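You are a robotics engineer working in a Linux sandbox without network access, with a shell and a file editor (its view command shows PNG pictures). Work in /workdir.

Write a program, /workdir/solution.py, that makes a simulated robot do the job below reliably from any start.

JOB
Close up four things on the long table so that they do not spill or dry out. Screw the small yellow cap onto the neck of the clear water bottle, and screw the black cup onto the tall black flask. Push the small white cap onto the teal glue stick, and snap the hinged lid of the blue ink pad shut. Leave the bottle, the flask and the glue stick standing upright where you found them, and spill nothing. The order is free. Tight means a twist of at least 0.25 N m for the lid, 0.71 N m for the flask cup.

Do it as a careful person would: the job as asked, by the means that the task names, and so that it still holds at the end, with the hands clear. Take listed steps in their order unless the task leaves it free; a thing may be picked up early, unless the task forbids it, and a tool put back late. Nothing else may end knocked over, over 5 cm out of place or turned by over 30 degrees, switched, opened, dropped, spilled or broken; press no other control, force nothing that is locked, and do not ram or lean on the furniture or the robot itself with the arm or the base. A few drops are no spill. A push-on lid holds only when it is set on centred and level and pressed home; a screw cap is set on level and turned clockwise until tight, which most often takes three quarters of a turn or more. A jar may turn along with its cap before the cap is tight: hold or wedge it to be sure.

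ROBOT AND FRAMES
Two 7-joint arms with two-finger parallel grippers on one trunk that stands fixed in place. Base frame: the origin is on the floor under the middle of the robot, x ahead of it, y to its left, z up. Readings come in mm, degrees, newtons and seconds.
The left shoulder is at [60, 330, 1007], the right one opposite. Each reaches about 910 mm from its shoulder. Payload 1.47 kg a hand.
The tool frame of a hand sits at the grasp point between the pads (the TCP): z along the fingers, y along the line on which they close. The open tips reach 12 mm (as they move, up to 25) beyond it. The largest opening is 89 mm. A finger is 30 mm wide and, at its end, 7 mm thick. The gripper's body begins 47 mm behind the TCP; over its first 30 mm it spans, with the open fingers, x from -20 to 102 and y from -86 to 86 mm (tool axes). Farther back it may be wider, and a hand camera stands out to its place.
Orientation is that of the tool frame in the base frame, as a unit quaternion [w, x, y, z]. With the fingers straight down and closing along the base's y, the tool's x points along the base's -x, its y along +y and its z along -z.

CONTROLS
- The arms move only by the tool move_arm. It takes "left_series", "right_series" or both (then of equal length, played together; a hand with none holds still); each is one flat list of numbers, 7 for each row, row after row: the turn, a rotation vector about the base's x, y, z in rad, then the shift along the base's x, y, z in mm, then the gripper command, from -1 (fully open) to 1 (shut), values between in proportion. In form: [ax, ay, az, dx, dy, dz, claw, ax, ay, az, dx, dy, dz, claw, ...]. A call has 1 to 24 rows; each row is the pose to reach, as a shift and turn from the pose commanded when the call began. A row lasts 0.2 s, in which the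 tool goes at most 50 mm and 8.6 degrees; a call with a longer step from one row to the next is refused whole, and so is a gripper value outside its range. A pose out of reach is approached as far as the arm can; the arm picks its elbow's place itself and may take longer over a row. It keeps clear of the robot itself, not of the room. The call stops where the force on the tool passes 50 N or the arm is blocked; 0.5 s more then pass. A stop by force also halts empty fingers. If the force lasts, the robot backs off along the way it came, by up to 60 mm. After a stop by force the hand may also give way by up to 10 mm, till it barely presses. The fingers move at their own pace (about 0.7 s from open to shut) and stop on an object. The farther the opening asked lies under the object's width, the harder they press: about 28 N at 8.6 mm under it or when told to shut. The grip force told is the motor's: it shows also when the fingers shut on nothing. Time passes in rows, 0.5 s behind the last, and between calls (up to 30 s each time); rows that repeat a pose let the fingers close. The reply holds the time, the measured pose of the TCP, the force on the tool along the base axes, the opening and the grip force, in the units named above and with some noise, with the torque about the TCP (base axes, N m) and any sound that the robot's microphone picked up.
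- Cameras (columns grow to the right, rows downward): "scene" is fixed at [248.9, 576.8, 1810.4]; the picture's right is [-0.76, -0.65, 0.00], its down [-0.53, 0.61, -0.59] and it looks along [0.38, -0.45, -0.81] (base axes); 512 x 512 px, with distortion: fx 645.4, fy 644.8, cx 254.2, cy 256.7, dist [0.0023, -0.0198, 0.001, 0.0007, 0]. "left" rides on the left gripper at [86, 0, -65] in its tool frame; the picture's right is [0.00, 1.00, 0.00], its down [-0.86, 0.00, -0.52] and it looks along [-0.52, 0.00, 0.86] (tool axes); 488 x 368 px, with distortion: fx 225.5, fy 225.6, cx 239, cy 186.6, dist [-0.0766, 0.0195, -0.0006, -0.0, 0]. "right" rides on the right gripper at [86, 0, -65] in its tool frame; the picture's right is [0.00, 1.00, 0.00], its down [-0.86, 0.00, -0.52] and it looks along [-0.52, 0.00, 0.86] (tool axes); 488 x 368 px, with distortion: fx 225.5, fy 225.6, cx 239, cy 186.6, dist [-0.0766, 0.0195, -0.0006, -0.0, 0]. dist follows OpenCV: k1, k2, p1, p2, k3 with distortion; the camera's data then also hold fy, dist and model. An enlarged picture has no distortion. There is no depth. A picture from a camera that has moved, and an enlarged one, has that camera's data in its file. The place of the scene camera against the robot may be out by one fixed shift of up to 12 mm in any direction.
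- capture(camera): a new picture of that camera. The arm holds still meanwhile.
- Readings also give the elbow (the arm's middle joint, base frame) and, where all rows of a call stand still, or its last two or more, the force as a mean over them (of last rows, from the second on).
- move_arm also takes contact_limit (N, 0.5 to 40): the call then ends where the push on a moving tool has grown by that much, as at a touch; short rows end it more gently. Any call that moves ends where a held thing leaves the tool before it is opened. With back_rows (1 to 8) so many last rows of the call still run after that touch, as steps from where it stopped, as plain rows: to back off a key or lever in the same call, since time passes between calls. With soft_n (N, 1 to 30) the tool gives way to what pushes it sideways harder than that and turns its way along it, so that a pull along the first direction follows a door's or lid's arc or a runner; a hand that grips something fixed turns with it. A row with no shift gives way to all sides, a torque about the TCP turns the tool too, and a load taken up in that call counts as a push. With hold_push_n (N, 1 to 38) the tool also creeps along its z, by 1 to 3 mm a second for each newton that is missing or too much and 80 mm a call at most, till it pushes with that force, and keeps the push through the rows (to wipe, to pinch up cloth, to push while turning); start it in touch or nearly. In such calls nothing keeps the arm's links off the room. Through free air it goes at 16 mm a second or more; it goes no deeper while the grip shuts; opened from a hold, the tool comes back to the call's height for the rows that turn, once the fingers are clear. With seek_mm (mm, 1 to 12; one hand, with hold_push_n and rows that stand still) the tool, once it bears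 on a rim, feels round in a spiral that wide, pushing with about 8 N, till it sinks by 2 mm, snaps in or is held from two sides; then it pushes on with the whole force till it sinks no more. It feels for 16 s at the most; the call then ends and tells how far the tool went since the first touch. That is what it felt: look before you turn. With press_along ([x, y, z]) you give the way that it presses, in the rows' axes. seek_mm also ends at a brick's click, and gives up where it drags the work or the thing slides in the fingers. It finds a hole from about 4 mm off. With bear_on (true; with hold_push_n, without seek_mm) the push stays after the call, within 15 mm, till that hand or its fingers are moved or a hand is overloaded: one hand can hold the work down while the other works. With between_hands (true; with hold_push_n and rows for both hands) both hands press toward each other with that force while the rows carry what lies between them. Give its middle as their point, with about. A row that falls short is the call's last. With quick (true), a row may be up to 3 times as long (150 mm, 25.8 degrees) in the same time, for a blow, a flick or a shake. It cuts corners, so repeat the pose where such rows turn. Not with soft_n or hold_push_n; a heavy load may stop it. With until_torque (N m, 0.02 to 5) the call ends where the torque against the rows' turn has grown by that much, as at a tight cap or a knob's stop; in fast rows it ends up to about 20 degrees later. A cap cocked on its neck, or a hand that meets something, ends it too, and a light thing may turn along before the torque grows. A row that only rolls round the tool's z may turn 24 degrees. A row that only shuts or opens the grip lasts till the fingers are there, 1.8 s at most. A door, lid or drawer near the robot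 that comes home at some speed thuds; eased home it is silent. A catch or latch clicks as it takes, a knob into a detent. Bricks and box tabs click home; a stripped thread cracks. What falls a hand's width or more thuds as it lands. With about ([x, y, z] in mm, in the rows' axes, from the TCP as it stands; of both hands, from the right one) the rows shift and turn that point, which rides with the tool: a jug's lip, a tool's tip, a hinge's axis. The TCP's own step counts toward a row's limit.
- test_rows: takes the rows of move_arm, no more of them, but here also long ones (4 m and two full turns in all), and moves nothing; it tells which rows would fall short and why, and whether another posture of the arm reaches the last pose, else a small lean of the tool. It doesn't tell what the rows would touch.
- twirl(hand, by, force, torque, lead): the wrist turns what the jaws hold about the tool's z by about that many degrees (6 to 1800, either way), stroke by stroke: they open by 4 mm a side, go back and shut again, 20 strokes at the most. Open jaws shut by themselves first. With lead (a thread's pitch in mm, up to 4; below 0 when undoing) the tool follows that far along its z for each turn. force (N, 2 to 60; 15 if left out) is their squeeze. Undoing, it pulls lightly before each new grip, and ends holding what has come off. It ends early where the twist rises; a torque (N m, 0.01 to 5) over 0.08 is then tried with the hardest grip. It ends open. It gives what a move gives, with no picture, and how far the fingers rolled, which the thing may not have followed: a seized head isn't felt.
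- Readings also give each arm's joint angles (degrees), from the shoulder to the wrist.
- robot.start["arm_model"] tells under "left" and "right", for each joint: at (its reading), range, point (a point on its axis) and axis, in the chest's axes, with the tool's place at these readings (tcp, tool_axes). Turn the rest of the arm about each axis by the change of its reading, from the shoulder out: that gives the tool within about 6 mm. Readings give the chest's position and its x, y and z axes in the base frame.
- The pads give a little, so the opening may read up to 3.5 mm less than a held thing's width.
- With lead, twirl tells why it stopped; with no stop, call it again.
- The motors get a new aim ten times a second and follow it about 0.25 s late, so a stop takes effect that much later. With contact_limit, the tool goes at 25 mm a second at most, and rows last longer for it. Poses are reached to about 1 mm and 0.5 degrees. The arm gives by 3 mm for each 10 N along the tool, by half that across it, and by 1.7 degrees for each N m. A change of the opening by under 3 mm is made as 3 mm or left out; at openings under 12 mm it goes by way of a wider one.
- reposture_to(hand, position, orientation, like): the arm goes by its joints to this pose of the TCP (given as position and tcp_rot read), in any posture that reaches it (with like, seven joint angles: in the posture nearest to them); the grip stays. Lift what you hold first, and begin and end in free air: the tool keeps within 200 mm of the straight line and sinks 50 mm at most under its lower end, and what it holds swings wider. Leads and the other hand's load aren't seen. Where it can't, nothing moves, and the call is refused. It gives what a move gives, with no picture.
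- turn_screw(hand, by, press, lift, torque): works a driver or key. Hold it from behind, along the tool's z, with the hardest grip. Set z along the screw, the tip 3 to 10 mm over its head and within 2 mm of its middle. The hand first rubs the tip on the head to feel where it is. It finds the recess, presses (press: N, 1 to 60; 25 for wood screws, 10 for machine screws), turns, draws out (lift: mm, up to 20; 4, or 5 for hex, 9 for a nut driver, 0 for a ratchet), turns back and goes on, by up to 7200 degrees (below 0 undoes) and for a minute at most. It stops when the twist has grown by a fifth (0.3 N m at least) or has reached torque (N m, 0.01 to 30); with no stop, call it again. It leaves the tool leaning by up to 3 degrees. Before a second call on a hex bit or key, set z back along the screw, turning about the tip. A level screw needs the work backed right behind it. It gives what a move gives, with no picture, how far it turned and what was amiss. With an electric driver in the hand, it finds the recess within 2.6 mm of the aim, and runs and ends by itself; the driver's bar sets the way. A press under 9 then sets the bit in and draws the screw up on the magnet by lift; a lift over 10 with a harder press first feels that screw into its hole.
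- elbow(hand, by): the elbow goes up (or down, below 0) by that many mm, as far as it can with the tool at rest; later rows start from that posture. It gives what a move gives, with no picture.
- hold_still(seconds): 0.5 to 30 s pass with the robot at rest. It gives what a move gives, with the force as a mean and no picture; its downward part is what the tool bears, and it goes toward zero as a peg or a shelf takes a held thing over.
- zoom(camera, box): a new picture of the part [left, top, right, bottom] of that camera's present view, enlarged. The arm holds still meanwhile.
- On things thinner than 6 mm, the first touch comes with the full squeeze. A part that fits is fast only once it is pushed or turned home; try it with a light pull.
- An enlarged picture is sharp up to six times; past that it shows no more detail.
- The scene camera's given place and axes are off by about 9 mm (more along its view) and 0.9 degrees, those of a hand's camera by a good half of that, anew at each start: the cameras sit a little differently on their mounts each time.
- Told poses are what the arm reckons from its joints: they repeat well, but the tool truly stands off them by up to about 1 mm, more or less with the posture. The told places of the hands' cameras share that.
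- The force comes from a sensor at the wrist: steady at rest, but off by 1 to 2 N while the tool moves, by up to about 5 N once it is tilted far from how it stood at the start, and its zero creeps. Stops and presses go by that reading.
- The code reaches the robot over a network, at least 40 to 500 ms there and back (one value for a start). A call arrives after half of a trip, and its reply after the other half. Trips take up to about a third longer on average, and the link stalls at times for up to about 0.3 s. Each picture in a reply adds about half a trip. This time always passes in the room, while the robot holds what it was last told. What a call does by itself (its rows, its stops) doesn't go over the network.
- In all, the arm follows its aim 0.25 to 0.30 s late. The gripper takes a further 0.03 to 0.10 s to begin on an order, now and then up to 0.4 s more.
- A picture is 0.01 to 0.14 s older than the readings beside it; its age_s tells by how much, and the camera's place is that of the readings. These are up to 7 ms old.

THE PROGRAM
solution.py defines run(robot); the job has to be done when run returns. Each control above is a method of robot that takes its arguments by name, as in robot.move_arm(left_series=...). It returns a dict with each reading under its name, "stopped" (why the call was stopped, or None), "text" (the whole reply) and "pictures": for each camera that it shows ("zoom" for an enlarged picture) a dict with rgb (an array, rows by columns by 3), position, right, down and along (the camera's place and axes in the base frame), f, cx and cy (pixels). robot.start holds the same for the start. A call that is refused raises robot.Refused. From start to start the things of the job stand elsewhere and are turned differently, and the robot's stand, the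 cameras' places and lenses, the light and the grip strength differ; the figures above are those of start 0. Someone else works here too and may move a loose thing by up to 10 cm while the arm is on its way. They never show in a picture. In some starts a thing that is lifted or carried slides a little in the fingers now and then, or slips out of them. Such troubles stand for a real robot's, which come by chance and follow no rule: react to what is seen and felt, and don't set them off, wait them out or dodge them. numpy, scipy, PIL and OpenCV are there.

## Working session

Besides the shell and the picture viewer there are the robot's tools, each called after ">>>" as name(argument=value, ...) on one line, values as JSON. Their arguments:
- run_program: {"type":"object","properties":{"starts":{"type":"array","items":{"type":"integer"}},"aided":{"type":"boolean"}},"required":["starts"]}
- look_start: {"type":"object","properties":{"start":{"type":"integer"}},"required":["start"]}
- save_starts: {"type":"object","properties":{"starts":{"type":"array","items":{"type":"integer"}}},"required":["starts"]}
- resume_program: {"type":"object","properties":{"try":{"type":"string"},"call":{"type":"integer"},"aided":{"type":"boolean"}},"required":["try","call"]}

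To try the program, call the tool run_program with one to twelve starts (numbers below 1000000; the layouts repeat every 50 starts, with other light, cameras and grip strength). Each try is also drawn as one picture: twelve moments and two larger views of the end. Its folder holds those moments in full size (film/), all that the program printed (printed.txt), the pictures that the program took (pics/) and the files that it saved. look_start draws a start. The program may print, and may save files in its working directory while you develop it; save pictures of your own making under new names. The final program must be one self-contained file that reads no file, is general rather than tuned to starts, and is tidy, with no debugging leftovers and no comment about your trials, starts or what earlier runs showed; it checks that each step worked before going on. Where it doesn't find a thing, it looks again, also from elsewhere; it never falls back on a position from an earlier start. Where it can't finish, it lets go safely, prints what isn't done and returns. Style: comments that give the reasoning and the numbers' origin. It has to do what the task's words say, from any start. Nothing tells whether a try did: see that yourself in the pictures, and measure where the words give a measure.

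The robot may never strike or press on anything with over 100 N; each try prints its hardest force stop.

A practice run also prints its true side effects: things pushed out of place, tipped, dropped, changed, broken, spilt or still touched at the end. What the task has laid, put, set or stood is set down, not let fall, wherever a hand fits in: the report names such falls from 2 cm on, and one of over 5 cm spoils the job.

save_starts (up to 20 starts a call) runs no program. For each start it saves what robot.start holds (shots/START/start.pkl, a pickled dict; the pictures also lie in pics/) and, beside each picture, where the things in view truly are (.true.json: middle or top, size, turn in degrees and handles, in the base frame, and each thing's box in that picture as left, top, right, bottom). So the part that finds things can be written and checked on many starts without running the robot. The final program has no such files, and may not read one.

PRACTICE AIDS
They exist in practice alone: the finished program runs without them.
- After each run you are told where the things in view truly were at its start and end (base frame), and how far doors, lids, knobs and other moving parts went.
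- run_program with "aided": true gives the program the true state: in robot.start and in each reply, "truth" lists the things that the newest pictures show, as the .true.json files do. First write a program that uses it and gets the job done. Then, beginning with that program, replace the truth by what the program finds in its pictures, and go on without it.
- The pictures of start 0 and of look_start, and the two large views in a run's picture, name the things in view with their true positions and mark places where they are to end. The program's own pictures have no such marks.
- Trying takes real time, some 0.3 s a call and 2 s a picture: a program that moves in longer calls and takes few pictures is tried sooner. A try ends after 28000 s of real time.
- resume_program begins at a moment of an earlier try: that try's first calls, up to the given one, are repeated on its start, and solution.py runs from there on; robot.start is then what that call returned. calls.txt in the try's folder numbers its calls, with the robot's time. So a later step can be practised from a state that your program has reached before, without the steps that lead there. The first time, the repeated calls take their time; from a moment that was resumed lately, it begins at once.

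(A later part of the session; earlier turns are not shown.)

```bash
cd /workdir; cat runs/015_start4/printed.txt | cut -c1-220 | tail -120; wc dev/p*.py dev/tail.py
```

```text
  #260 move_arm stopped=stopped in row 3 (right hand): the torque grew by the amount asked; the commanded pose is now the measured one heard=None
  #260 stroke 120->3 push5 z975.6 T-0.73 F[1.5, 1.3, -0.2] j7 -141
  #261 move_arm stopped=stopped in row 3 (right hand): the torque grew by the amount asked; the commanded pose is now the measured one heard=None
  #261 stroke 120->3 push5 z975.6 T-0.48 F[-0.6, -0.2, 0.1] j7 -138
  #262 move_arm stopped=stopped in row 2 (right hand): the torque grew by the amount asked; the commanded pose is now the measured one heard=None
  #262 stroke 120->3 push5 z975.6 T-0.47 F[0.6, 0.3, 0.3] j7 -136
  #263 move_arm stopped=stopped in row 2 (right hand): the torque grew by the amount asked; the commanded pose is now the measured one heard=None
  #263 stroke 120->2 push5 z975.4 T-0.45 F[1.4, 0.2, 0.4] j7 -134
  #264 move_arm stopped=stopped in row 2 (right hand): the torque grew by the amount asked; the commanded pose is now the measured one heard=None
  #264 stroke 120->2 push5 z975.4 T-0.19 F[0.4, -0.5, 0.3] j7 -132
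  #265 move_arm stopped=stopped in row 2 (right hand): the torque grew by the amount asked; the commanded pose is now the measured one heard=None
  #265 stroke 120->2 push5 z975.4 T-0.59 F[1.3, 0.1, -0.5] j7 -130
  #266 move_arm stopped=stopped in row 2 (right hand): the torque grew by the amount asked; the commanded pose is now the measured one heard=None
  #266 stroke 120->3 push5 z975.2 T-0.74 F[1.6, -0.6, -0.1] j7 -127
  #267 move_arm stopped=stopped in row 3 (right hand): the torque grew by the amount asked; the commanded pose is now the measured one heard=None
  #267 stroke 120->3 push5 z975.2 T-0.49 F[1.2, -0.3, 0.0] j7 -124
  #268 move_arm stopped=stopped in row 2 (right hand): the torque grew by the amount asked; the commanded pose is now the measured one heard=None
  #268 stroke 120->2 push5 z974.9 T-0.35 F[0.5, -0.9, 0.4] j7 -122
  #269 move_arm stopped=stopped in row 2 (right hand): the torque grew by the amount asked; the commanded pose is now the measured one heard=None
  #269 stroke 120->2 push5 z975.0 T-0.59 F[1.6, -0.2, -0.3] j7 -120
  #270 move_arm stopped=stopped in row 2 (right hand): the torque grew by the amount asked; the commanded pose is now the measured one heard=None
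  #270 stroke 120->2 push5 z975.0 T-0.47 F[-1.0, 0.4, 0.2] j7 -118
  #271 move_arm stopped=stopped in row 2 (right hand): the torque grew by the amount asked; the commanded pose is now the measured one heard=None
  #271 stroke 120->2 push5 z975.2 T-0.21 F[-0.8, 0.4, 0.3] j7 -115
  #272 move_arm stopped=stopped in row 2 (right hand): the torque grew by the amount asked; the commanded pose is now the measured one heard=None
  #272 stroke 120->1 push5 z975.0 T-0.43 F[-1.1, 0.5, 0.1] j7 -114
  #273 move_arm stopped=stopped in row 2 (right hand): the torque grew by the amount asked; the commanded pose is now the measured one heard=None
  #273 stroke 120->2 push5 z975.1 T-0.28 F[-1.3, 0.0, 0.6] j7 -112
  #274 move_arm stopped=stopped in row 2 (right hand): the torque grew by the amount asked; the commanded pose is now the measured one heard=None
  #274 stroke 120->1 push5 z974.9 T-0.15 F[-0.3, -0.2, -0.3] j7 -110
  #275 move_arm stopped=stopped in row 2 (right hand): the torque grew by the amount asked; the commanded pose is now the measured one heard=None
  #275 stroke 120->1 push5 z974.8 T-0.05 F[0.0, -0.2, -0.3] j7 -110
  #276 move_arm stopped=stopped in row 2 (right hand): the torque grew by the amount asked; the commanded pose is now the measured one heard=None
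  #276 stroke 120->1 push5 z974.8 T0.01 F[0.4, -0.5, 0.2] j7 -109
  #277 move_arm stopped=stopped in row 2 (right hand): the torque grew by the amount asked; the commanded pose is now the measured one heard=None
  #277 stroke 120->1 push5 z975.0 T-0.07 F[-1.0, -0.6, 0.3] j7 -108
  #278 move_arm stopped=stopped in row 2 (right hand): the torque grew by the amount asked; the commanded pose is now the measured one heard=None
  #278 stroke 120->1 push5 z975.0 T-0.05 F[-1.6, -0.3, 0.7] j7 -108
  #279 move_arm stopped=stopped in row 2 (right hand): the torque grew by the amount asked; the commanded pose is now the measured one heard=None
  #279 stroke 120->1 push5 z974.8 T-0.22 F[-1.3, -0.5, 0.1] j7 -107
  #280 move_arm stopped=stopped in row 2 (right hand): the torque grew by the amount asked; the commanded pose is now the measured one heard=None
  #280 stroke 120->1 push5 z974.8 T-0.08 F[-1.1, 0.2, -0.1] j7 -106
  #281 move_arm stopped=stopped in row 2 (right hand): the torque grew by the amount asked; the commanded pose is now the measured one heard=None
  #281 stroke 120->1 push5 z974.8 T-0.29 F[-0.4, -0.5, 0.0] j7 -105
  #282 move_arm stopped=stopped in row 2 (right hand): the torque grew by the amount asked; the commanded pose is now the measured one heard=None
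  #282 stroke 120->1 push5 z974.9 T-0.11 F[-1.0, 0.3, 0.0] j7 -104
  #283 move_arm stopped=stopped in row 2 (right hand): the torque grew by the amount asked; the commanded pose is now the measured one heard=None
  #283 stroke 120->1 push5 z974.9 T-0.26 F[-0.9, 0.2, 0.3] j7 -102
  #284 move_arm stopped=stopped in row 2 (right hand): the torque grew by the amount asked; the commanded pose is now the measured one heard=None
  #284 stroke 120->1 push5 z975.0 T-0.28 F[0.3, 0.3, 0.1] j7 -100
  #285 move_arm stopped=stopped in row 2 (right hand): the torque grew by the amount asked; the commanded pose is now the measured one heard=None
  #285 stroke 120->2 push5 z974.8 T-0.39 F[-0.3, 0.7, 0.5] j7 -98
  #286 move_arm stopped=stopped in row 2 (right hand): the torque grew by the amount asked; the commanded pose is now the measured one heard=None
  #286 stroke 120->2 push5 z974.9 T-0.40 F[0.2, 1.3, 0.4] j7 -97
  #287 move_arm stopped=stopped in row 2 (right hand): the torque grew by the amount asked; the commanded pose is now the measured one heard=None
  #287 stroke 120->2 push5 z975.1 T-0.51 F[0.0, 1.0, 0.3] j7 -95
  #288 move_arm stopped=stopped in row 2 (right hand): the torque grew by the amount asked; the commanded pose is now the measured one heard=None
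  #288 stroke 120->2 push5 z974.8 T-0.31 F[-0.2, 0.4, -0.4] j7 -93
  #289 move_arm stopped=stopped in row 2 (right hand): the torque grew by the amount asked; the commanded pose is now the measured one heard=None
  #289 stroke 120->2 push5 z974.8 T-0.69 F[-0.9, 1.3, 0.7] j7 -91
  #290 move_arm stopped=stopped in row 3 (right hand): the torque grew by the amount asked; the commanded pose is now the measured one heard=None
  #290 stroke 120->3 push5 z974.7 T-0.71 F[0.5, 0.4, -0.4] j7 -87
  #291 move_arm stopped=stopped in row 3 (right hand): the torque grew by the amount asked; the commanded pose is now the measured one heard=None
  #291 stroke 120->3 push5 z974.6 T-0.54 F[1.4, 0.0, -0.4] j7 -84
  #292 move_arm stopped=stopped in row 2 (right hand): the torque grew by the amount asked; the commanded pose is now the measured one heard=None
  #292 stroke 120->3 push5 z974.8 T-0.70 F[-0.1, -0.3, -0.1] j7 -81
  #293 move_arm stopped=stopped in row 3 (right hand): the torque grew by the amount asked; the commanded pose is now the measured one heard=None
  #293 stroke 120->3 push5 z974.7 T-0.60 F[0.3, -0.8, -0.1] j7 -78
  #294 move_arm stopped=stopped in row 2 (right hand): the torque grew by the amount asked; the commanded pose is now the measured one heard=None
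  #294 stroke 120->2 push5 z974.8 T-0.29 F[-0.7, -0.5, 0.5] j7 -75
  #295 move_arm stopped=stopped in row 2 (right hand): the torque grew by the amount asked; the commanded pose is now the measured one heard=None
  #295 stroke 120->1 push5 z974.8 T-0.24 F[-0.1, -1.3, -0.4] j7 -74
  #296 move_arm stopped=stopped in row 2 (right hand): the torque grew by the amount asked; the commanded pose is now the measured one heard=None
  #296 stroke 115->1 push5 z974.6 T-0.08 F[-0.4, -0.9, 0.3] j7 -73
  #297 move_arm stopped=stopped in row 2 (right hand): the torque grew by the amount asked; the commanded pose is now the measured one heard=None
  #297 stroke 110->1 push5 z974.6 T0.03 F[-0.5, -1.0, 0.0] j7 -72
  #298 move_arm stopped=stopped in row 2 (right hand): the torque grew by the amount asked; the commanded pose is now the measured one heard=None
  #298 stroke 105->1 push5 z974.8 T-0.17 F[-0.4, 0.0, 0.5] j7 -71
  #299 move_arm stopped=stopped in row 2 (right hand): the torque grew by the amount asked; the commanded pose is now the measured one heard=None
  #299 stroke 100->1 push5 z974.9 T-0.19 F[-0.6, -0.1, 0.1] j7 -70
  #300 move_arm stopped=stopped in row 2 (right hand): the torque grew by the amount asked; the commanded pose is now the measured one heard=None
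  #300 stroke 95->1 push5 z974.9 T-0.10 F[-0.2, -1.1, 0.0] j7 -68
  #301 move_arm stopped=stopped in row 2 (right hand): the torque grew by the amount asked; the commanded pose is now the measured one heard=None
  #301 stroke 90->1 push5 z974.9 T-0.39 F[-0.7, -0.3, 0.5] j7 -67
  #302 move_arm stopped=stopped in row 2 (right hand): the torque grew by the amount asked; the commanded pose is now the measured one heard=None
  #302 stroke 85->2 push5 z974.8 T-0.08 F[0.3, -0.9, -0.3] j7 -65
  #303 move_arm stopped=stopped in row 2 (right hand): the torque grew by the amount asked; the commanded pose is now the measured one heard=None
  #303 stroke 80->1 push5 z974.8 T-0.13 F[0.1, -0.6, -0.2] j7 -64
  #304 move_arm stopped=stopped in row 2 (right hand): the torque grew by the amount asked; the commanded pose is now the measured one heard=None
  #304 stroke 75->1 push5 z974.8 T-0.04 F[-0.1, -0.4, 0.1] j7 -63
  #305 move_arm stopped=stopped in row 2 (right hand): the torque grew by the amount asked; the commanded pose is now the measured one heard=None
  #305 stroke 70->1 push5 z974.8 T-0.33 F[-0.4, 0.9, 0.7] j7 -62
  #306 move_arm stopped=stopped in row 2 (right hand): the torque grew by the amount asked; the commanded pose is now the measured one heard=None
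  #306 stroke 65->2 push5 z974.9 T-0.25 F[0.2, 0.2, -0.1] j7 -60
  #307 move_arm stopped=stopped in row 2 (right hand): the torque grew by the amount asked; the commanded pose is now the measured one heard=None
  #307 stroke 60->2 push5 z974.8 T-0.63 F[0.0, -0.4, 0.1] j7 -58
  #308 move_arm stopped=stopped in row 3 (right hand): the torque grew by the amount asked; the commanded pose is now the measured one heard=None
  #308 stroke 55->2 push5 z974.9 T-0.47 F[0.9, -0.9, -0.2] j7 -56
  #309 move_arm stopped=stopped in row 2 (right hand): the torque grew by the amount asked; the commanded pose is now the measured one heard=None
  #309 stroke 50->2 push5 z974.9 T-0.27 F[0.1, -0.6, 0.1] j7 -54
  #310 move_arm stopped=stopped in row 2 (right hand): the torque grew by the amount asked; the commanded pose is now the measured one heard=None
  #310 stroke 45->2 push5 z974.8 T-0.90 F[0.9, -0.5, -0.1] j7 -52
  #311 move_arm stopped=stopped in row 3 (right hand): the torque grew by the amount asked; the commanded pose is now the measured one heard=None
  #311 stroke 40->4 push5 z974.7 T-0.68 F[1.4, -1.3, -0.5] j7 -48
  #312 move_arm stopped=stopped in row 3 (right hand): the torque grew by the amount asked; the commanded pose is now the measured one heard=None
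  #312 stroke 35->3 push5 z974.7 T-0.70 F[0.7, -1.2, -0.3] j7 -44
  #313 move_arm stopped=stopped in row 3 (right hand): the torque grew by the amount asked; the commanded pose is now the measured one heard=None
  #313 stroke 30->4 push5 z974.7 T-0.88 F[1.3, -1.0, -0.3] j7 -40
  #314 move_arm stopped=stopped in row 3 (right hand): the torque grew by the amount asked; the commanded pose is now the measured one heard=None
  #314 stroke 25->3 push5 z974.7 T-0.45 F[0.6, -1.0, 0.2] j7 -38
  #315 move_arm stopped=stopped in row 2 (right hand): the torque grew by the amount asked; the commanded pose is now the measured one heard=None
  #315 stroke 20->1 push5 z974.7 T-0.09 F[0.0, -1.4, 0.5] j7 -36
  #316 move_arm stopped=stopped in row 2 (right hand): the torque grew by the amount asked; the commanded pose is now the measured one heard=None
  #316 stroke 15->1 push5 z974.7 T-0.09 F[-0.4, -1.8, 0.7] j7 -35
  #317 stroke 10->8 push5 z974.8 T1.15 F[-1.7, -0.6, 3.9] j7 -28
The black cup is on the flask, tight with 1.17 N m.
Cannot go on: row 1 steps farther than a row can; nothing moved
Not done: the flask is not back in its place.
cpu 39
                                                                                                                                                                                                                            
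  252  1574 11841 dev/p1_see.py
  234  1077  9871 dev/p2_move.py
  222  1324 11556 dev/p3_job.py
  355  1675 15751 dev/p4_do.py
   23    54  1166 dev/plan.py
   78   534  4441 dev/tail.py
 1164  6238 54626 total
```

```bash
cd /workdir; cat dev/p1_see.py; cat dev/tail.py; cat dev/build.sh
```

```text
"""Close up the bottle, the flask, the glue stick and the ink pad."""
import itertools
from collections import namedtuple

import cv2
import numpy as np
from scipy.optimize import least_squares
from scipy.spatial import ConvexHull
from scipy.spatial.transform import Rotation

HANDS = ("left", "right")
UP = np.array([0.0, 0.0, 1.0])
TABLE = 720.0
CAMERA_AT = np.array([86.0, 0.0, -65.0])
CAMERA_AXES = np.array([[0, 1, 0], [-0.8558, 0, -0.5173], [-0.5173, 0, 0.8558]]).T
NODES = np.linspace(0, 1, 12)

OUTLINES = {
    "yellow": [("foot", 15.4, 0.3), ("side", 15.4, 1, 11), ("top", 14.0, 11.3, 1.5)],
    "white": [("foot", 12.5, 0), ("side", 12.5, 1, 27), ("top", 11.5, 28, 1.0), ("foot", 12, 28.5)],
    "cup": [("foot", 36, 0), ("side", 35.5, 3, 56), ("top", 27.5, 58, 8.0)],
    "glue": [("foot", 12.5, 0), ("side", 12.5, 2, 66), ("top", 8.8, 89, 0), ("foot", 8.8, 83)],
    "bottle": [("side", 32, 15, 130), ("foot", 32, 55), ("foot", 32, 115), ("top", 15.3, 201, 0), ("foot", 15.3, 196)],
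    "flask": [("foot", 38, 1), ("side", 38, 4, 190), ("side", 28.3, 200, 250), ("top", 28, 253, 0), ("foot", 28, 253)],
    "capped glue": [("foot", 12.5, 0), ("side", 12.5, 2, 95), ("foot", 12.5, 68), ("top", 11.5, 96, 1.0)],
    "capped bottle": [("side", 32, 15, 130), ("foot", 32, 55), ("foot", 32, 115), ("top", 14, 214.6, 1.5), ("foot", 15.3, 196)],
    "capped flask": [("foot", 38, 1), ("side", 38, 4, 190), ("side", 35.5, 202, 255), ("top", 27.5, 257.2, 8.0)],
    "bottle top": [("top", 15.3, 200, 0), ("foot", 15.3, 197)],
    "flask top": [("top", 28, 253, 0), ("foot", 28, 253)],
    "capped bottle top": [("top", 14, 214.6, 1.5), ("foot", 15.4, 204)],
    "capped flask top": [("top", 27.5, 257.2, 8.0), ("side", 35.5, 202, 255), ("foot", 36, 200)],
}
COLOURS = {
    "yellow": [("yellow", 0, 13), ("yellow", 8, 13)],
    "white": [("white", 0, 29), ("white", 6, 29)],
    "cup": [("dark", 0, 66), ("dark", 20, 66), ("dark", -20, 66), ("dark", 36, 20), ("dark", 36, 40)],
    "glue": [("teal", 12, 15), ("teal", 12, 35), ("teal", 12, 55)],
    "bottle": [("green", 32, 62), ("green", 32, 68), ("white", 32, 100), ("yellow", 15, 199)],
    "flask": [("dark", 38, 20), ("dark", 38, 70), ("dark", 38, 120), ("dark", 38, 170), ("dark", 28, 225)],
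}


def turn(vector):
    return Rotation.from_rotvec(np.radians(vector)).as_matrix()


def unit(v):
    return v / np.maximum(np.linalg.norm(v, axis=-1, keepdims=True), 1e-9)


def ramp(value, low, high):
    return np.clip((value - low) / (high - low), 0, 1)


def lines(ends):
    ends = np.array(ends, float)
    return ends[:, :1] + NODES[:, None] * (ends[:, 1:] - ends[:, :1])


def round_outline(parts, eye):
    far, bearing = np.hypot(eye[:, :1], eye[:, 1:2]), np.arctan2(eye[:, 1:2], eye[:, :1])
    curves = []
    for kind, radius, height, *more in parts:
        graze = np.arccos(np.minimum(radius / far, 1))
        for sign in (1, -1):
            if kind == "side":
                angle, r, h = graze, radius, height + NODES * (more[0] - height) * (graze > 0.4)
            elif kind == "foot":
                angle, r, h = graze * NODES, radius, height
            else:
                angle = graze + (np.pi - graze) * NODES
                slope = np.arctan2(radius - far * np.cos(angle), eye[:, 2:] - height)
                r, h = radius + more[0] * np.cos(slope), height + more[0] * np.sin(slope)
            angle = bearing + sign * angle + 0 * NODES
            curves.append(np.stack([r * np.cos(angle), r * np.sin(angle), h + 0 * angle], -1))
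    return np.stack(curves, 1)


class View:
    def __init__(self, picture, mount):
        self.picture = picture
        told = np.array([picture["right"], picture["down"], picture["along"]]).T
        self.tool = Rotation.from_matrix(told @ CAMERA_AXES.T).as_matrix()
        self.tcp = picture["position"] - self.tool @ CAMERA_AT
        self.eye = self.tcp + self.tool @ mount[0]
        self.axes = self.tool @ mount[1]
        self.maps = {}

    def pixels(self, points):
        p = self.picture
        local = ((points - self.eye) @ self.axes).astype(np.float32)
        depth = np.maximum(local[..., 2], 20)
        x, y = local[..., 0] / depth, local[..., 1] / depth
        if "dist" in p:
            k1, k2, p1, p2, k3 = map(float, p["dist"])
            r = x * x + y * y
            s = 1 + r * (k1 + r * (k2 + r * k3))
            x, y = (x * s + 2 * p1 * x * y + p2 * (r + 2 * x * x),
                    y * s + 2 * p2 * x * y + p1 * (r + 2 * y * y))
        return np.stack([p["cx"] + p["f"] * x, p["cy"] + p.get("fy", p["f"]) * y], -1)

    def read(self, image, pixels):
        flat = np.clip(pixels, -9, 9999).astype(np.float32).reshape(len(pixels), -1, 2)
        return cv2.remap(image, flat, None, cv2.INTER_LINEAR).reshape(pixels.shape[:-1] + image.shape[2:])

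    def colour(self, name):
        if name not in self.maps:
            rgb = cv2.GaussianBlur(self.picture["rgb"].astype(np.float32), (0, 0), 0.7)
            r, g, b = np.moveaxis(rgb / (rgb.sum(2, keepdims=True) + 15), 2, 0)
            light = rgb.mean(2) / np.median(rgb)
            self.maps.update(
                yellow=ramp(g - b, 0.06, 0.16) * ramp(r - g, 0.16, 0.1),
                teal=ramp(g - r, 0.08, 0.18) * ramp(abs(g - b), 0.14, 0.08),
                blue=ramp(b - g, 0.06, 0.13),
                green=ramp(g - r, 0.03, 0.1) * ramp(g - b, 0, 0.04),
                white=ramp(light, 1.3, 2.0) * ramp(abs(r - b), 0.12, 0.07),
                dark=ramp(light, 1.5, 1.0) * ramp(b - r, -0.03, 0.01) * ramp(b - g, 0.12, 0.07))
        return self.maps[name]

    def edges(self, weights, blur):
        if (weights, blur) not in self.maps:
            lab = cv2.cvtColor(self.picture["rgb"].astype(np.float32) / 255, cv2.COLOR_RGB2Lab)
            lab = cv2.GaussianBlur(lab * np.float32(weights), (0, 0), blur)
            gx, gy = (cv2.Scharr(lab, -1, *order, scale=blur / 32) for order in ((1, 0), (0, 1)))
            tensor = np.dstack([(gx * gx).sum(2), (gx * gy).sum(2), (gy * gy).sum(2)])
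            size = 2 * int(2 * blur + 1) + 1
            strongest = cv2.dilate(np.sqrt(tensor[..., 0] + tensor[..., 2]), np.ones((size, size)))
            self.maps[weights, blur] = tensor / (strongest[..., None] + 0.7) ** 2
        return self.maps[weights, blur]

    def match(self, curves, blur, weights=(1, 2, 2)):
        at = self.pixels(curves)
        tx, ty = np.moveaxis(np.gradient(at, axis=-2), -1, 0)
        xx, xy, yy = np.moveaxis(self.read(self.edges(weights, blur), at), -1, 0)
        across = np.sqrt(np.maximum(xx * ty * ty - 2 * xy * tx * ty + yy * tx * tx, 0))
        along = np.sqrt(np.maximum(xx * tx * tx + 2 * xy * tx * ty + yy * ty * ty, 0))
        return (across - along).sum((1, 2)) / (np.hypot(tx, ty).sum((1, 2)) + 1e-6)


def climb(score, centre, span, samples=3000):
    random = np.random.default_rng(0)
    span = np.array(span, float)
    trials = centre + span * random.uniform(-1, 1, (samples, len(span)))
    for stage in range(11):
        values = score(trials, 2.0 if stage < 3 else 0.9)
        best = trials[np.argsort(-values)[:20 if stage < 3 else 6]]
        steps = span * 0.08 * 0.68 ** stage * random.normal(size=(300, len(span)))
        trials = np.vstack([best, best[random.integers(len(best), size=300)] + steps])
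    return best[0], values.max()


FINGER = [((16, 50.5, -28), (16, 50.5, 5)), ((16, 46, 7.45), (16, 49.7, 7.45)),
          ((-11, 44.4, 9.7), (9, 44.4, 9.7)), ((-15.7, 44.4, -24), (-15.7, 44.4, 5))]
FINGERS = lines(np.concatenate([FINGER, np.multiply(FINGER, (1, -1, 1))]))


def fit_fingers(pictures, mount, span):
    views = [View(p, mount) for p in pictures]

    def score(trials, blur):
        points = (FINGERS - mount[0] - trials[:, None, None, :3]) @ turn(trials[:, 3:] * UP)[:, None] + mount[0]
        return np.mean([v.match(v.tcp + points @ v.tool.T, blur) for v in views], 0)

    best, quality = climb(score, np.zeros(4), span, 20000)
    return (mount[0] + best[:3], turn(best[3] * UP) @ mount[1]), quality


def fit_floor(pictures, mount):
    sift = cv2.SIFT_create(1500, contrastThreshold=0.02)
    found = [sift.detectAndCompute(cv2.normalize(cv2.cvtColor(p["rgb"], cv2.COLOR_RGB2GRAY), None, 0, 255,
                                                 cv2.NORM_MINMAX), None) for p in pictures]
    if min(len(keys) for keys, _ in found) < 20:
        return mount
    pairs = [(a.queryIdx, a.trainIdx) for a, b in cv2.BFMatcher().knnMatch(found[0][1], found[1][1], k=2)
             if a.distance < 0.8 * b.distance]
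    if len(pairs) < 20:
        return mount
    rays = []
    for p, (keys, _), chosen in zip(pictures, found, zip(*pairs)):
        lens = np.array([[p["f"], 0, p["cx"]], [0, p["fy"], p["cy"]], [0, 0, 1]])
        pixels = np.array([[keys[i].pt] for i in chosen]) - 0.25
        rays.append(np.c_[cv2.undistortPoints(pixels, lens, np.array(p["dist"], float))[:, 0], np.ones(len(chosen))])

    def misses(lean):
        spots = []
        for p, ray in zip(pictures, rays):
            view = View(p, (mount[0], turn([*lean, 0]) @ mount[1]))
            ray = ray @ view.axes.T
            spots.append(view.eye[:2] - ray[:, :2] * view.eye[2] / np.minimum(ray[:, 2:], -0.1))
        return spots[0] - spots[1]

    on_floor = np.linalg.norm(misses([0, 0]), axis=1) < 45
    if on_floor.sum() < 20:
        return mount
    best = least_squares(lambda lean: misses(lean)[on_floor].ravel(), [0.0, 0.0], loss="cauchy", f_scale=2.5)
    return mount[0], turn([*best.x, 0]) @ mount[1]


PAD_BASE = [((-36, -55, 0), (-36, 55, 0)), ((-36, -55, 9), (34, -55, 9)), ((-36, 55, 9), (34, 55, 9))]
PAD_OUTLINES = {
    "pad": lines(PAD_BASE + [((38, -55, 14), (48, -55, 80)), ((38, 55, 14), (48, 55, 80)),
                             ((49, -53, 82), (49, 53, 82))]),
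    "shut pad": lines([((-36, -53, 12), (-36, 53, 12)), ((36, -53, 17), (36, 53, 17)),
                       ((-34, -55, 15), (34, -55, 15)), ((-34, 55, 15), (34, 55, 15))]),
}


def on_table(place, height=0.0):
    place = np.asarray(place, float)
    return np.concatenate([place[..., :2], np.full(place.shape[:-1] + (1,), TABLE + height)], -1)


def likeness(shape, places, view):
    feet = on_table(places)
    toward = unit((view.eye - feet) * (1, 1, 0))
    if shape in PAD_OUTLINES:
        spots = [("blue", feet + (x, y, 12)) for x in (-22, 22) for y in (-40, 40)]
    else:
        spots = [(colour, feet + r * toward + h * UP) for colour, r, h in COLOURS[shape.split()[-1]]]
    return np.mean([view.read(view.colour(colour), view.pixels(p)) for colour, p in spots], 0)


def outline(shape, places, eye):
    feet = on_table(places)
    if shape in PAD_OUTLINES:
        curves = PAD_OUTLINES[shape] @ turn(-places[:, 2:] * UP)[:, None]
    else:
        curves = round_outline(OUTLINES[shape], eye - feet)
    return feet[:, None, None] + curves


def search(shape, views, taken, last):
    grid = np.mgrid[200:960:6.0, -620:720:6.0, 0:1].reshape(3, -1).T
    for place, radius in taken:
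        grid = grid[np.linalg.norm(grid[:, :2] - place[:2], axis=1) > radius]

    def colours(places):
        return np.array([likeness(shape, places, v) for v in views])

    def each(places, blur=1.2):
        edges = np.array([v.match(outline(shape, places, v.eye), blur) for v in views])
        return edges * (0.2 + 0.8 * colours(places))

    grid = grid[np.argsort(-colours(grid).sum(0))[:4000 if "cup" in shape or "flask" in shape else 800]]
    scores = each(grid).sum(0)
    if last is not None:
        away = np.linalg.norm(grid[:, :2] - last[:2], axis=1)
        scores *= 1 + 0.25 * (away < 12) + 0.25 * (away < 120)
    near = grid[scores.argmax()] + np.mgrid[-6:7:2, -6:7:2, 0:1].reshape(3, -1).T
    scores = each(near)
    best = scores.sum(0).argmax()
    return near[best], np.sort(scores[:, best])[-2:].mean()


# ---- development only ----
import pickle, time, traceback
LOG = []
TN = {'water bottle': 'bottle', 'vacuum flask': 'flask', 'glue stick': 'glue', 'ink pad': 'pad', 'glue stick cap': 'white', 'lid': 'yellow'}
TRUE = {}
def note(reply):
    for t in reply.get('truth', []) or []:
        n = TN.get(t['name'], 'cup' if 'cup' in t['name'] else t['name'])
        TRUE[n] = t
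class Spy:
    def __init__(s, r): s.r, s.start, s.Refused, s.n, s.t = r, r.start, r.Refused, 0, 0; note(r.start)
    def __getattr__(s, k):
        def f(**kw):
            s.n += 1; rep = getattr(s.r, k)(**kw); note(rep); s.t = rep.get('time', s.t)
            if rep.get('stopped') and 'as much as was asked' not in rep['stopped'] or rep.get('heard'):
                print(f"  #{s.n} {k} stopped={str(rep.get('stopped'))[:150]} heard={rep.get('heard')}")
            return rep
        return f
def tr(n):
    t = TRUE.get(n)
    return np.array(t['centre'], float) if t else np.full(3, np.nan)
def r1(x): return np.round(np.asarray(x, float), 1).tolist()
_search, _climb = search, climb
LAST = {}
def search(shape, views, taken, last):
    p, q = _search(shape, views, taken, last); n = 'pad' if 'pad' in shape else shape.split()[-1]
    LAST.setdefault('s', []).append(f"{n} {q:.2f}" + (f"({np.linalg.norm(p[:2] - tr(n)[:2]):.0f})" if n in TRUE else f"{p[:2].astype(int).tolist()}"))
    if USE_TRUTH and n in TRUE: return np.r_[tr(n)[:2], 0], 1
    return p, q
def climb(*a, **k):
    b, q = _climb(*a, **k); LAST['c'] = (b, q)
    if LAST.pop('force', None) and USE_TRUTH and LAST['name'] in TRUE: return np.r_[tr(LAST['name'])[:2], 0], 1
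    return b, q
def wrap(cls, name, after):
    f = getattr(cls, name)
    def g(self, *a, **k):
        try: out = f(self, *a, **k)
        except Exception as e: after(self, e, *a); raise
        after(self, out, *a); return out
    setattr(cls, name, g)
_view = Arm.view
def view(self, *a):
    v = _view(self, *a); LAST['v'] = v
    LOG.append(dict(n=self.robot.n, hand=self.hand, pic=v.picture, mount=self.mount, true=dict(TRUE), tag=LAST.pop('tag', None), sag=self.sag)); return v
Arm.view = view
_locate = Job.locate
def locate(self, arm, name, shape, *a):
    LAST.update(force=True, name=name, tag=('locate', name, shape, self.place[name])); p0 = self.place[name]
    try: return _locate(self, arm, name, shape, *a)
    finally: b, q = LAST['c']; print(f"  #{self.robot.n} {arm.hand[0]} locate {shape} q{q:.2f} moved{r1(b - p0)} err{r1(b[:2] - tr(name)[:2])} sag{r1(arm.sag)}")
Job.locate = locate
_inh = Job.in_hand
def in_hand(self, arm, name, foot, upright, view=None):
    if view is None: LAST['tag'] = ('held', name, foot, upright)
    b, q = _inh(self, arm, name, foot, upright, view); t = TRUE.get(name)
    print(f"  #{self.robot.n} in_hand {name} q{q:.2f} foot{r1(foot)} d{r1(b - np.r_[foot, 0])}", t and (r1((tr(name) - arm.at) @ arm.axes), t['tilt'])); return b, q
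Job.in_hand = in_hand
def _s(self, out, *a): print(f"#{self.robot.n} t{self.robot.t:.0f} survey", ' '.join(LAST.pop('s', [])))
wrap(Job, 'survey', _s)
def desc(p):
    if p is None: return '-'
    if isinstance(p, Plan): return f"{p.arm.hand[0]}{r1(p.chain[2][3:])}"
    return ' '.join(desc(x) for x in p[1:])
wrap(Job, 'next_step', lambda s, o: isinstance(o, tuple) and print(f"STEP {o[1]} {type(o[0]).__name__} cost {o[0].cost:.0f} {desc(o[0])} n{len(getattr(o[0], 'chain', []))}"))
wrap(Arm, 'calibrate', lambda s, o: print('cal', s.hand, r1(s.mount[0] - CAMERA_AT), np.degrees(Rotation.from_matrix(s.mount[1] @ CAMERA_AXES.T).as_rotvec()).round(2), round(LAST['c'][1], 2)))
wrap(Job, 'close_on', lambda s, o, arm, n, w: print(f"  #{s.robot.n} grip {n} gap {arm.gap} f{arm.reply[arm.hand + '_finger_force']} F{r1(arm.force)}"))
wrap(Job, 'touch_down', lambda s, o, arm, *a: print(f"  #{s.robot.n} touch {bool(o)} at{r1(arm.at)} F{r1(arm.force)}"))
wrap(Job, 'press', lambda s, o, arm, *a: print(f"  #{s.robot.n} press {o} at{r1(arm.at)} F{r1(arm.force)}"))
wrap(Job, 'stroke', lambda s, o, arm, d, st, push: print(f"  #{s.robot.n} stroke {d:.0f}->{o if isinstance(o, Exception) else round(o)} push{push} z{arm.at[2]:.1f} T{arm.twist:.2f} F{r1(arm.force)} j7 {arm.joints[6]:.0f}"))
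_run = run
def run(robot):
    t0 = time.process_time()
    try: _run(Spy(robot))
    except Exception: print(traceback.format_exc())
    print('cpu', round(time.process_time() - t0))
    pickle.dump(LOG, open('log.pkl', 'wb')); print(' ' * 3000)
cd /workdir; cat dev/p1_see.py dev/p2_move.py dev/p3_job.py dev/p4_do.py > solution.py
if [ "$1" != final ]; then cat dev/tail.py >> solution.py; echo "USE_TRUTH = $([ "$1" = truth ] && echo True || echo False)" >> solution.py; fi
python -c "import ast;ast.parse(open('solution.py').read())"
```

```bash
cd /workdir; cat dev/p2_move.py
```

```text
class Trouble(Exception):
    """A step did not go as it should."""


OPEN = 88.7
HIGH = 1090.0


def orientation(pose):
    angles = np.asarray(pose, float)[..., 3:] * (1, -1, 1)
    return Rotation.from_euler("ZYZ", angles, degrees=True).as_matrix() * (1, -1, -1)


def shifted(pose, shift):
    return pose + np.r_[shift, 0, 0, 0]


def turned(pose, yaw):
    return pose + (0, 0, 0, yaw, 0, 0)


def backed(pose, distance):
    return shifted(pose, -distance * orientation(pose)[:, 2])


def between(a, b, step, turn_step):
    count = max(np.linalg.norm((b - a)[:3]) / step, np.abs((b - a)[3:]).sum() / turn_step)
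    return np.linspace(a, b, int(count) + 2)[1:]


def fingertip(gap):
    return np.sqrt(55 ** 2 - (gap / 2 - 8.9) ** 2) - 30


def hand_balls(gap):
    tip, side = fingertip(gap), gap / 2
    half = [(x, side + 3.5, tip - z, 5) for x in (-11, 0, 11) for z in (4, 14, 24, 34)]
    half += [(0, side + 13, tip - 46, 17), (0, side + 26, tip - 62, 17), (0, side / 2 + 30, -75, 19),
             (0, 20, -67, 20), (0, 18, -110, 39)]
    middle = [(0, 0, -150, 48), (0, 0, -195, 48), (0, 0, -245, 55), (-50, 0, -105, 30),
              (86, 0, -65, 23), (55, 0, -95, 22)]
    return np.concatenate([half, np.multiply(half, (1, -1, 1, 1)), middle])


def place_balls(balls, poses):
    centres = poses[:, None, :3] + balls[:, :3] @ np.swapaxes(orientation(poses), 1, 2)
    return np.c_[centres.reshape(-1, 3), np.tile(balls[:, 3], len(poses))]


def room(balls, posts):
    x, y, radius, low, high = posts.T
    beside = np.hypot(balls[:, :1] - x, balls[:, 1:2] - y) - radius
    over = np.maximum(balls[:, 2:3] - high, low - balls[:, 2:3])
    return (np.hypot(np.maximum(beside, 0), np.maximum(over, 0)) - balls[:, 3:]).min()


def clearance(chain, balls, posts):
    poses = np.concatenate([chain[:1]] + [between(a, b, 12, 12) for a, b in zip(chain, chain[1:])])
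    return room(place_balls(balls, poses), posts)


class Arm:
    def __init__(self, robot, hand):
        self.robot, self.hand = robot, hand
        self.side = 1 if hand == "left" else -1
        model = robot.start["arm_model"][hand]
        chest, axes = np.array(robot.start["chest position"]), np.array(robot.start["chest axes"])
        self.zero, self.limits = np.array(model["at"]), np.array(model["range"])
        self.pivots, self.hinges = chest + model["point"] @ axes, unit(model["axis"] @ axes)
        self.tool = chest + model["tcp"] @ axes, (model["tool_axes"] @ axes).T
        self.shoulder = self.pivots[0]
        self.mount = CAMERA_AT, CAMERA_AXES
        self.sag, self.claw, self.load, self.parked = np.zeros(3), -1.0, None, False
        self.read(robot.start)
        self.angles = np.array([np.degrees(np.arctan2(self.axes[1, 0], self.axes[0, 0])), 0, 0])

    def forward(self, joints):
        spin, shift, pivots, hinges = np.eye(3), np.zeros(3), [], []
        for step, pivot, hinge in zip(turn(self.hinges * (joints - self.zero)[:, None]), self.pivots, self.hinges):
            pivots.append(spin @ pivot + shift)
            hinges.append(spin @ hinge)
            shift, spin = shift + spin @ (pivot - step @ pivot), spin @ step
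        return spin @ self.tool[0] + shift, spin @ self.tool[1], np.array(pivots), np.array(hinges)

    def inverse(self, pose, joints):
        goal = orientation(pose)
        for _ in range(50):
            tcp, axes, pivots, hinges = self.forward(joints)
            error = np.r_[(pose[:3] - tcp) / 300, Rotation.from_matrix(goal @ axes.T).as_rotvec()]
            size = np.linalg.norm(error)
            if size < 2e-3:
                return joints
            jacobian = np.r_[np.cross(hinges, tcp - pivots).T / 300, hinges.T]
            step = jacobian.T @ np.linalg.solve(jacobian @ jacobian.T + 0.003 * np.eye(6), error * min(1, 0.4 / size))
            joints = np.clip(joints + np.degrees(step), self.limits[:, 0] + 8, self.limits[:, 1] - 8)
        return None

    def bearing(self, point):
        return np.degrees(np.arctan2(point[1] - self.shoulder[1], point[0] - self.shoulder[0]))

    def stretch(self, pose):
        along = orientation(pose)[:, 2]
        reach = pose[:3] - 247 * along - self.shoulder
        return np.hypot(reach @ along, np.linalg.norm(np.cross(reach, along)) - 76)

    def above(self, pose, level=HIGH):
        pose = np.r_[pose[:2], max(pose[2], level), pose[3:]]
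        inward = unit((self.shoulder - pose[:3]) * (1, 1, 0))
        for _ in range(30):
            if self.stretch(pose) < 625:
                break
            pose = shifted(pose, 10 * inward)
        return pose

    def postures(self, chain):
        swing = -self.side * self.bearing(chain[0])
        wrists = [(0, 60, 0)] if abs(chain[0][5]) < 135 else [(150 * s, 35, 0) for s in (-self.side, self.side)]
        for wrist in wrists:
            found = [np.array([swing, 10, 0, 100, *wrist], float)]
            for pose in chain:
                found.append(self.inverse(pose, found[-1]))
                if found[-1] is None:
                    break
            else:
                return found[1:]
        return None

    def forearm(self, joints):
        _, _, pivots, hinges = self.forward(joints)
        back = hinges[4] * np.sign(hinges[4] @ (pivots[3] - pivots[4]))
        return np.array([[*(pivots[4] + d * back), 58] for d in range(0, 341, 56)])

    def read(self, reply):
        def get(key):
            return np.array(reply[f"{self.hand}_{key}"], float)

        self.reply = reply
        self.at = get("position") + self.sag
        self.axes = Rotation.from_quat(np.roll(get("tcp_rot"), -1)).as_matrix()
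        self.force, self.twist = get("wrist_force"), get("wrist_torque")[2]
        self.gap, self.joints = get("finger_gap"), get("joint angles")

    @property
    def pose(self):
        return np.r_[self.at, self.angles]

    @property
    def eye(self):
        return self.at + self.axes @ self.mount[0]

    def series(self, rows):
        return {f"{self.hand}_series": [float(v) for row in rows for v in (*row, self.claw)]}

    def rows(self, poses):
        spins = Rotation.from_matrix(orientation(poses) @ self.axes.T).as_rotvec()
        return list(np.c_[spins, poses[:, :3] - self.at])

    def play(self, rows, **options):
        self.read(self.robot.move_arm(**self.series(rows + rows[-1:] * 2), **options))
        return self.reply["stopped"]

    def follow(self, poses, **options):
        for first in range(0, len(poses), 22):
            part = poses[first:first + 22]
            passed = np.concatenate([between(a, b, 1e9, 0.25) for a, b in zip([self.pose, *part], part)])
            stopped = self.play(self.rows(part), **options)
            self.angles = passed[(orientation(passed) * self.axes).sum((1, 2)).argmax(), 3:]
            if stopped:
                return stopped
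        return None

    def move(self, goal, step=35, **options):
        return self.follow(between(self.pose, goal, step, 7), **options)

    def go(self, goal, step=35, within=3.0, **options):
        for _ in range(3):
            stopped = self.move(goal, step, **options)
            if stopped:
                raise Trouble(stopped)
            miss = np.linalg.norm(self.at - goal[:3]) + np.abs(self.angles - goal[3:]).sum() / 2
            if miss < within:
                break
        if miss > within + 3:
            raise Trouble(f"the {self.hand} arm fell short by {miss:.0f} mm")

    def check(self, chain):
        poses = np.concatenate([between(a, b, 1e9, 90) for a, b in zip([self.pose, *chain], chain)])
        text = self.robot.test_rows(**self.series(self.rows(poses[:24])))["text"]
        if "fall short" in text:
            raise Trouble(text)

    def swing(self, pose, joints):
        self.read(self.robot.reposture_to(
            hand=self.hand, position=pose[:3].tolist(), like=joints.tolist(),
            orientation=np.roll(Rotation.from_matrix(orientation(pose)).as_quat(), 1).tolist()))
        if self.reply["stopped"] or np.linalg.norm(self.at - pose[:3]) > 10:
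            raise Trouble(f"the {self.hand} arm did not get there: {self.reply['stopped']}")
        self.angles = pose[3:].copy()

    def grip(self, gap):
        self.claw = float(np.clip(1 - 2 * gap / OPEN, -1, 1))
        self.play([np.zeros(6)])

    def nudge(self, shift):
        return self.play([np.r_[0, 0, 0, shift]])

    def view(self, points=None):
        if points is None:
            picture = self.robot.capture(camera=self.hand)["pictures"][self.hand]
        else:
            wide = self.robot.start["pictures"][self.hand]
            now = dict(wide, position=self.at + self.axes @ CAMERA_AT,
                       **dict(zip(("right", "down", "along"), (self.axes @ CAMERA_AXES).T)))
            pixels = View(now, self.mount).pixels(points.reshape(-1, 3))
            size = np.array(wide["rgb"].shape[1::-1])
            half = size * np.clip((np.ptp(pixels, axis=0) / size).max(), 1 / 6, 1) / 2
            middle = np.clip((pixels.min(0) + pixels.max(0)) / 2, half, size - half)
            box = [int(round(v)) for v in (*(middle - half), *(middle + half))]
            picture = self.robot.zoom(camera=self.hand, box=box)["pictures"]["zoom"]
        view = View(picture, self.mount)
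        self.sag, self.at = self.sag + view.tcp - self.at, view.tcp
        return view

    def calibrate(self):
        pictures = [self.robot.start["pictures"][self.hand]]
        self.go(turned(self.pose, -70 * self.side * np.sign(self.joints[6])))
        pictures.append(self.view().picture)
        rough, _ = fit_fingers(pictures, self.mount, [15, 12, 18, 1.5])
        self.mount, quality = fit_fingers(pictures, fit_floor(pictures, rough), [3, 3, 3, 0.5])
        if quality < 0.3:
            raise Trouble(f"the {self.hand} camera does not show its fingers")
        return [View(p, self.mount) for p in pictures]
```

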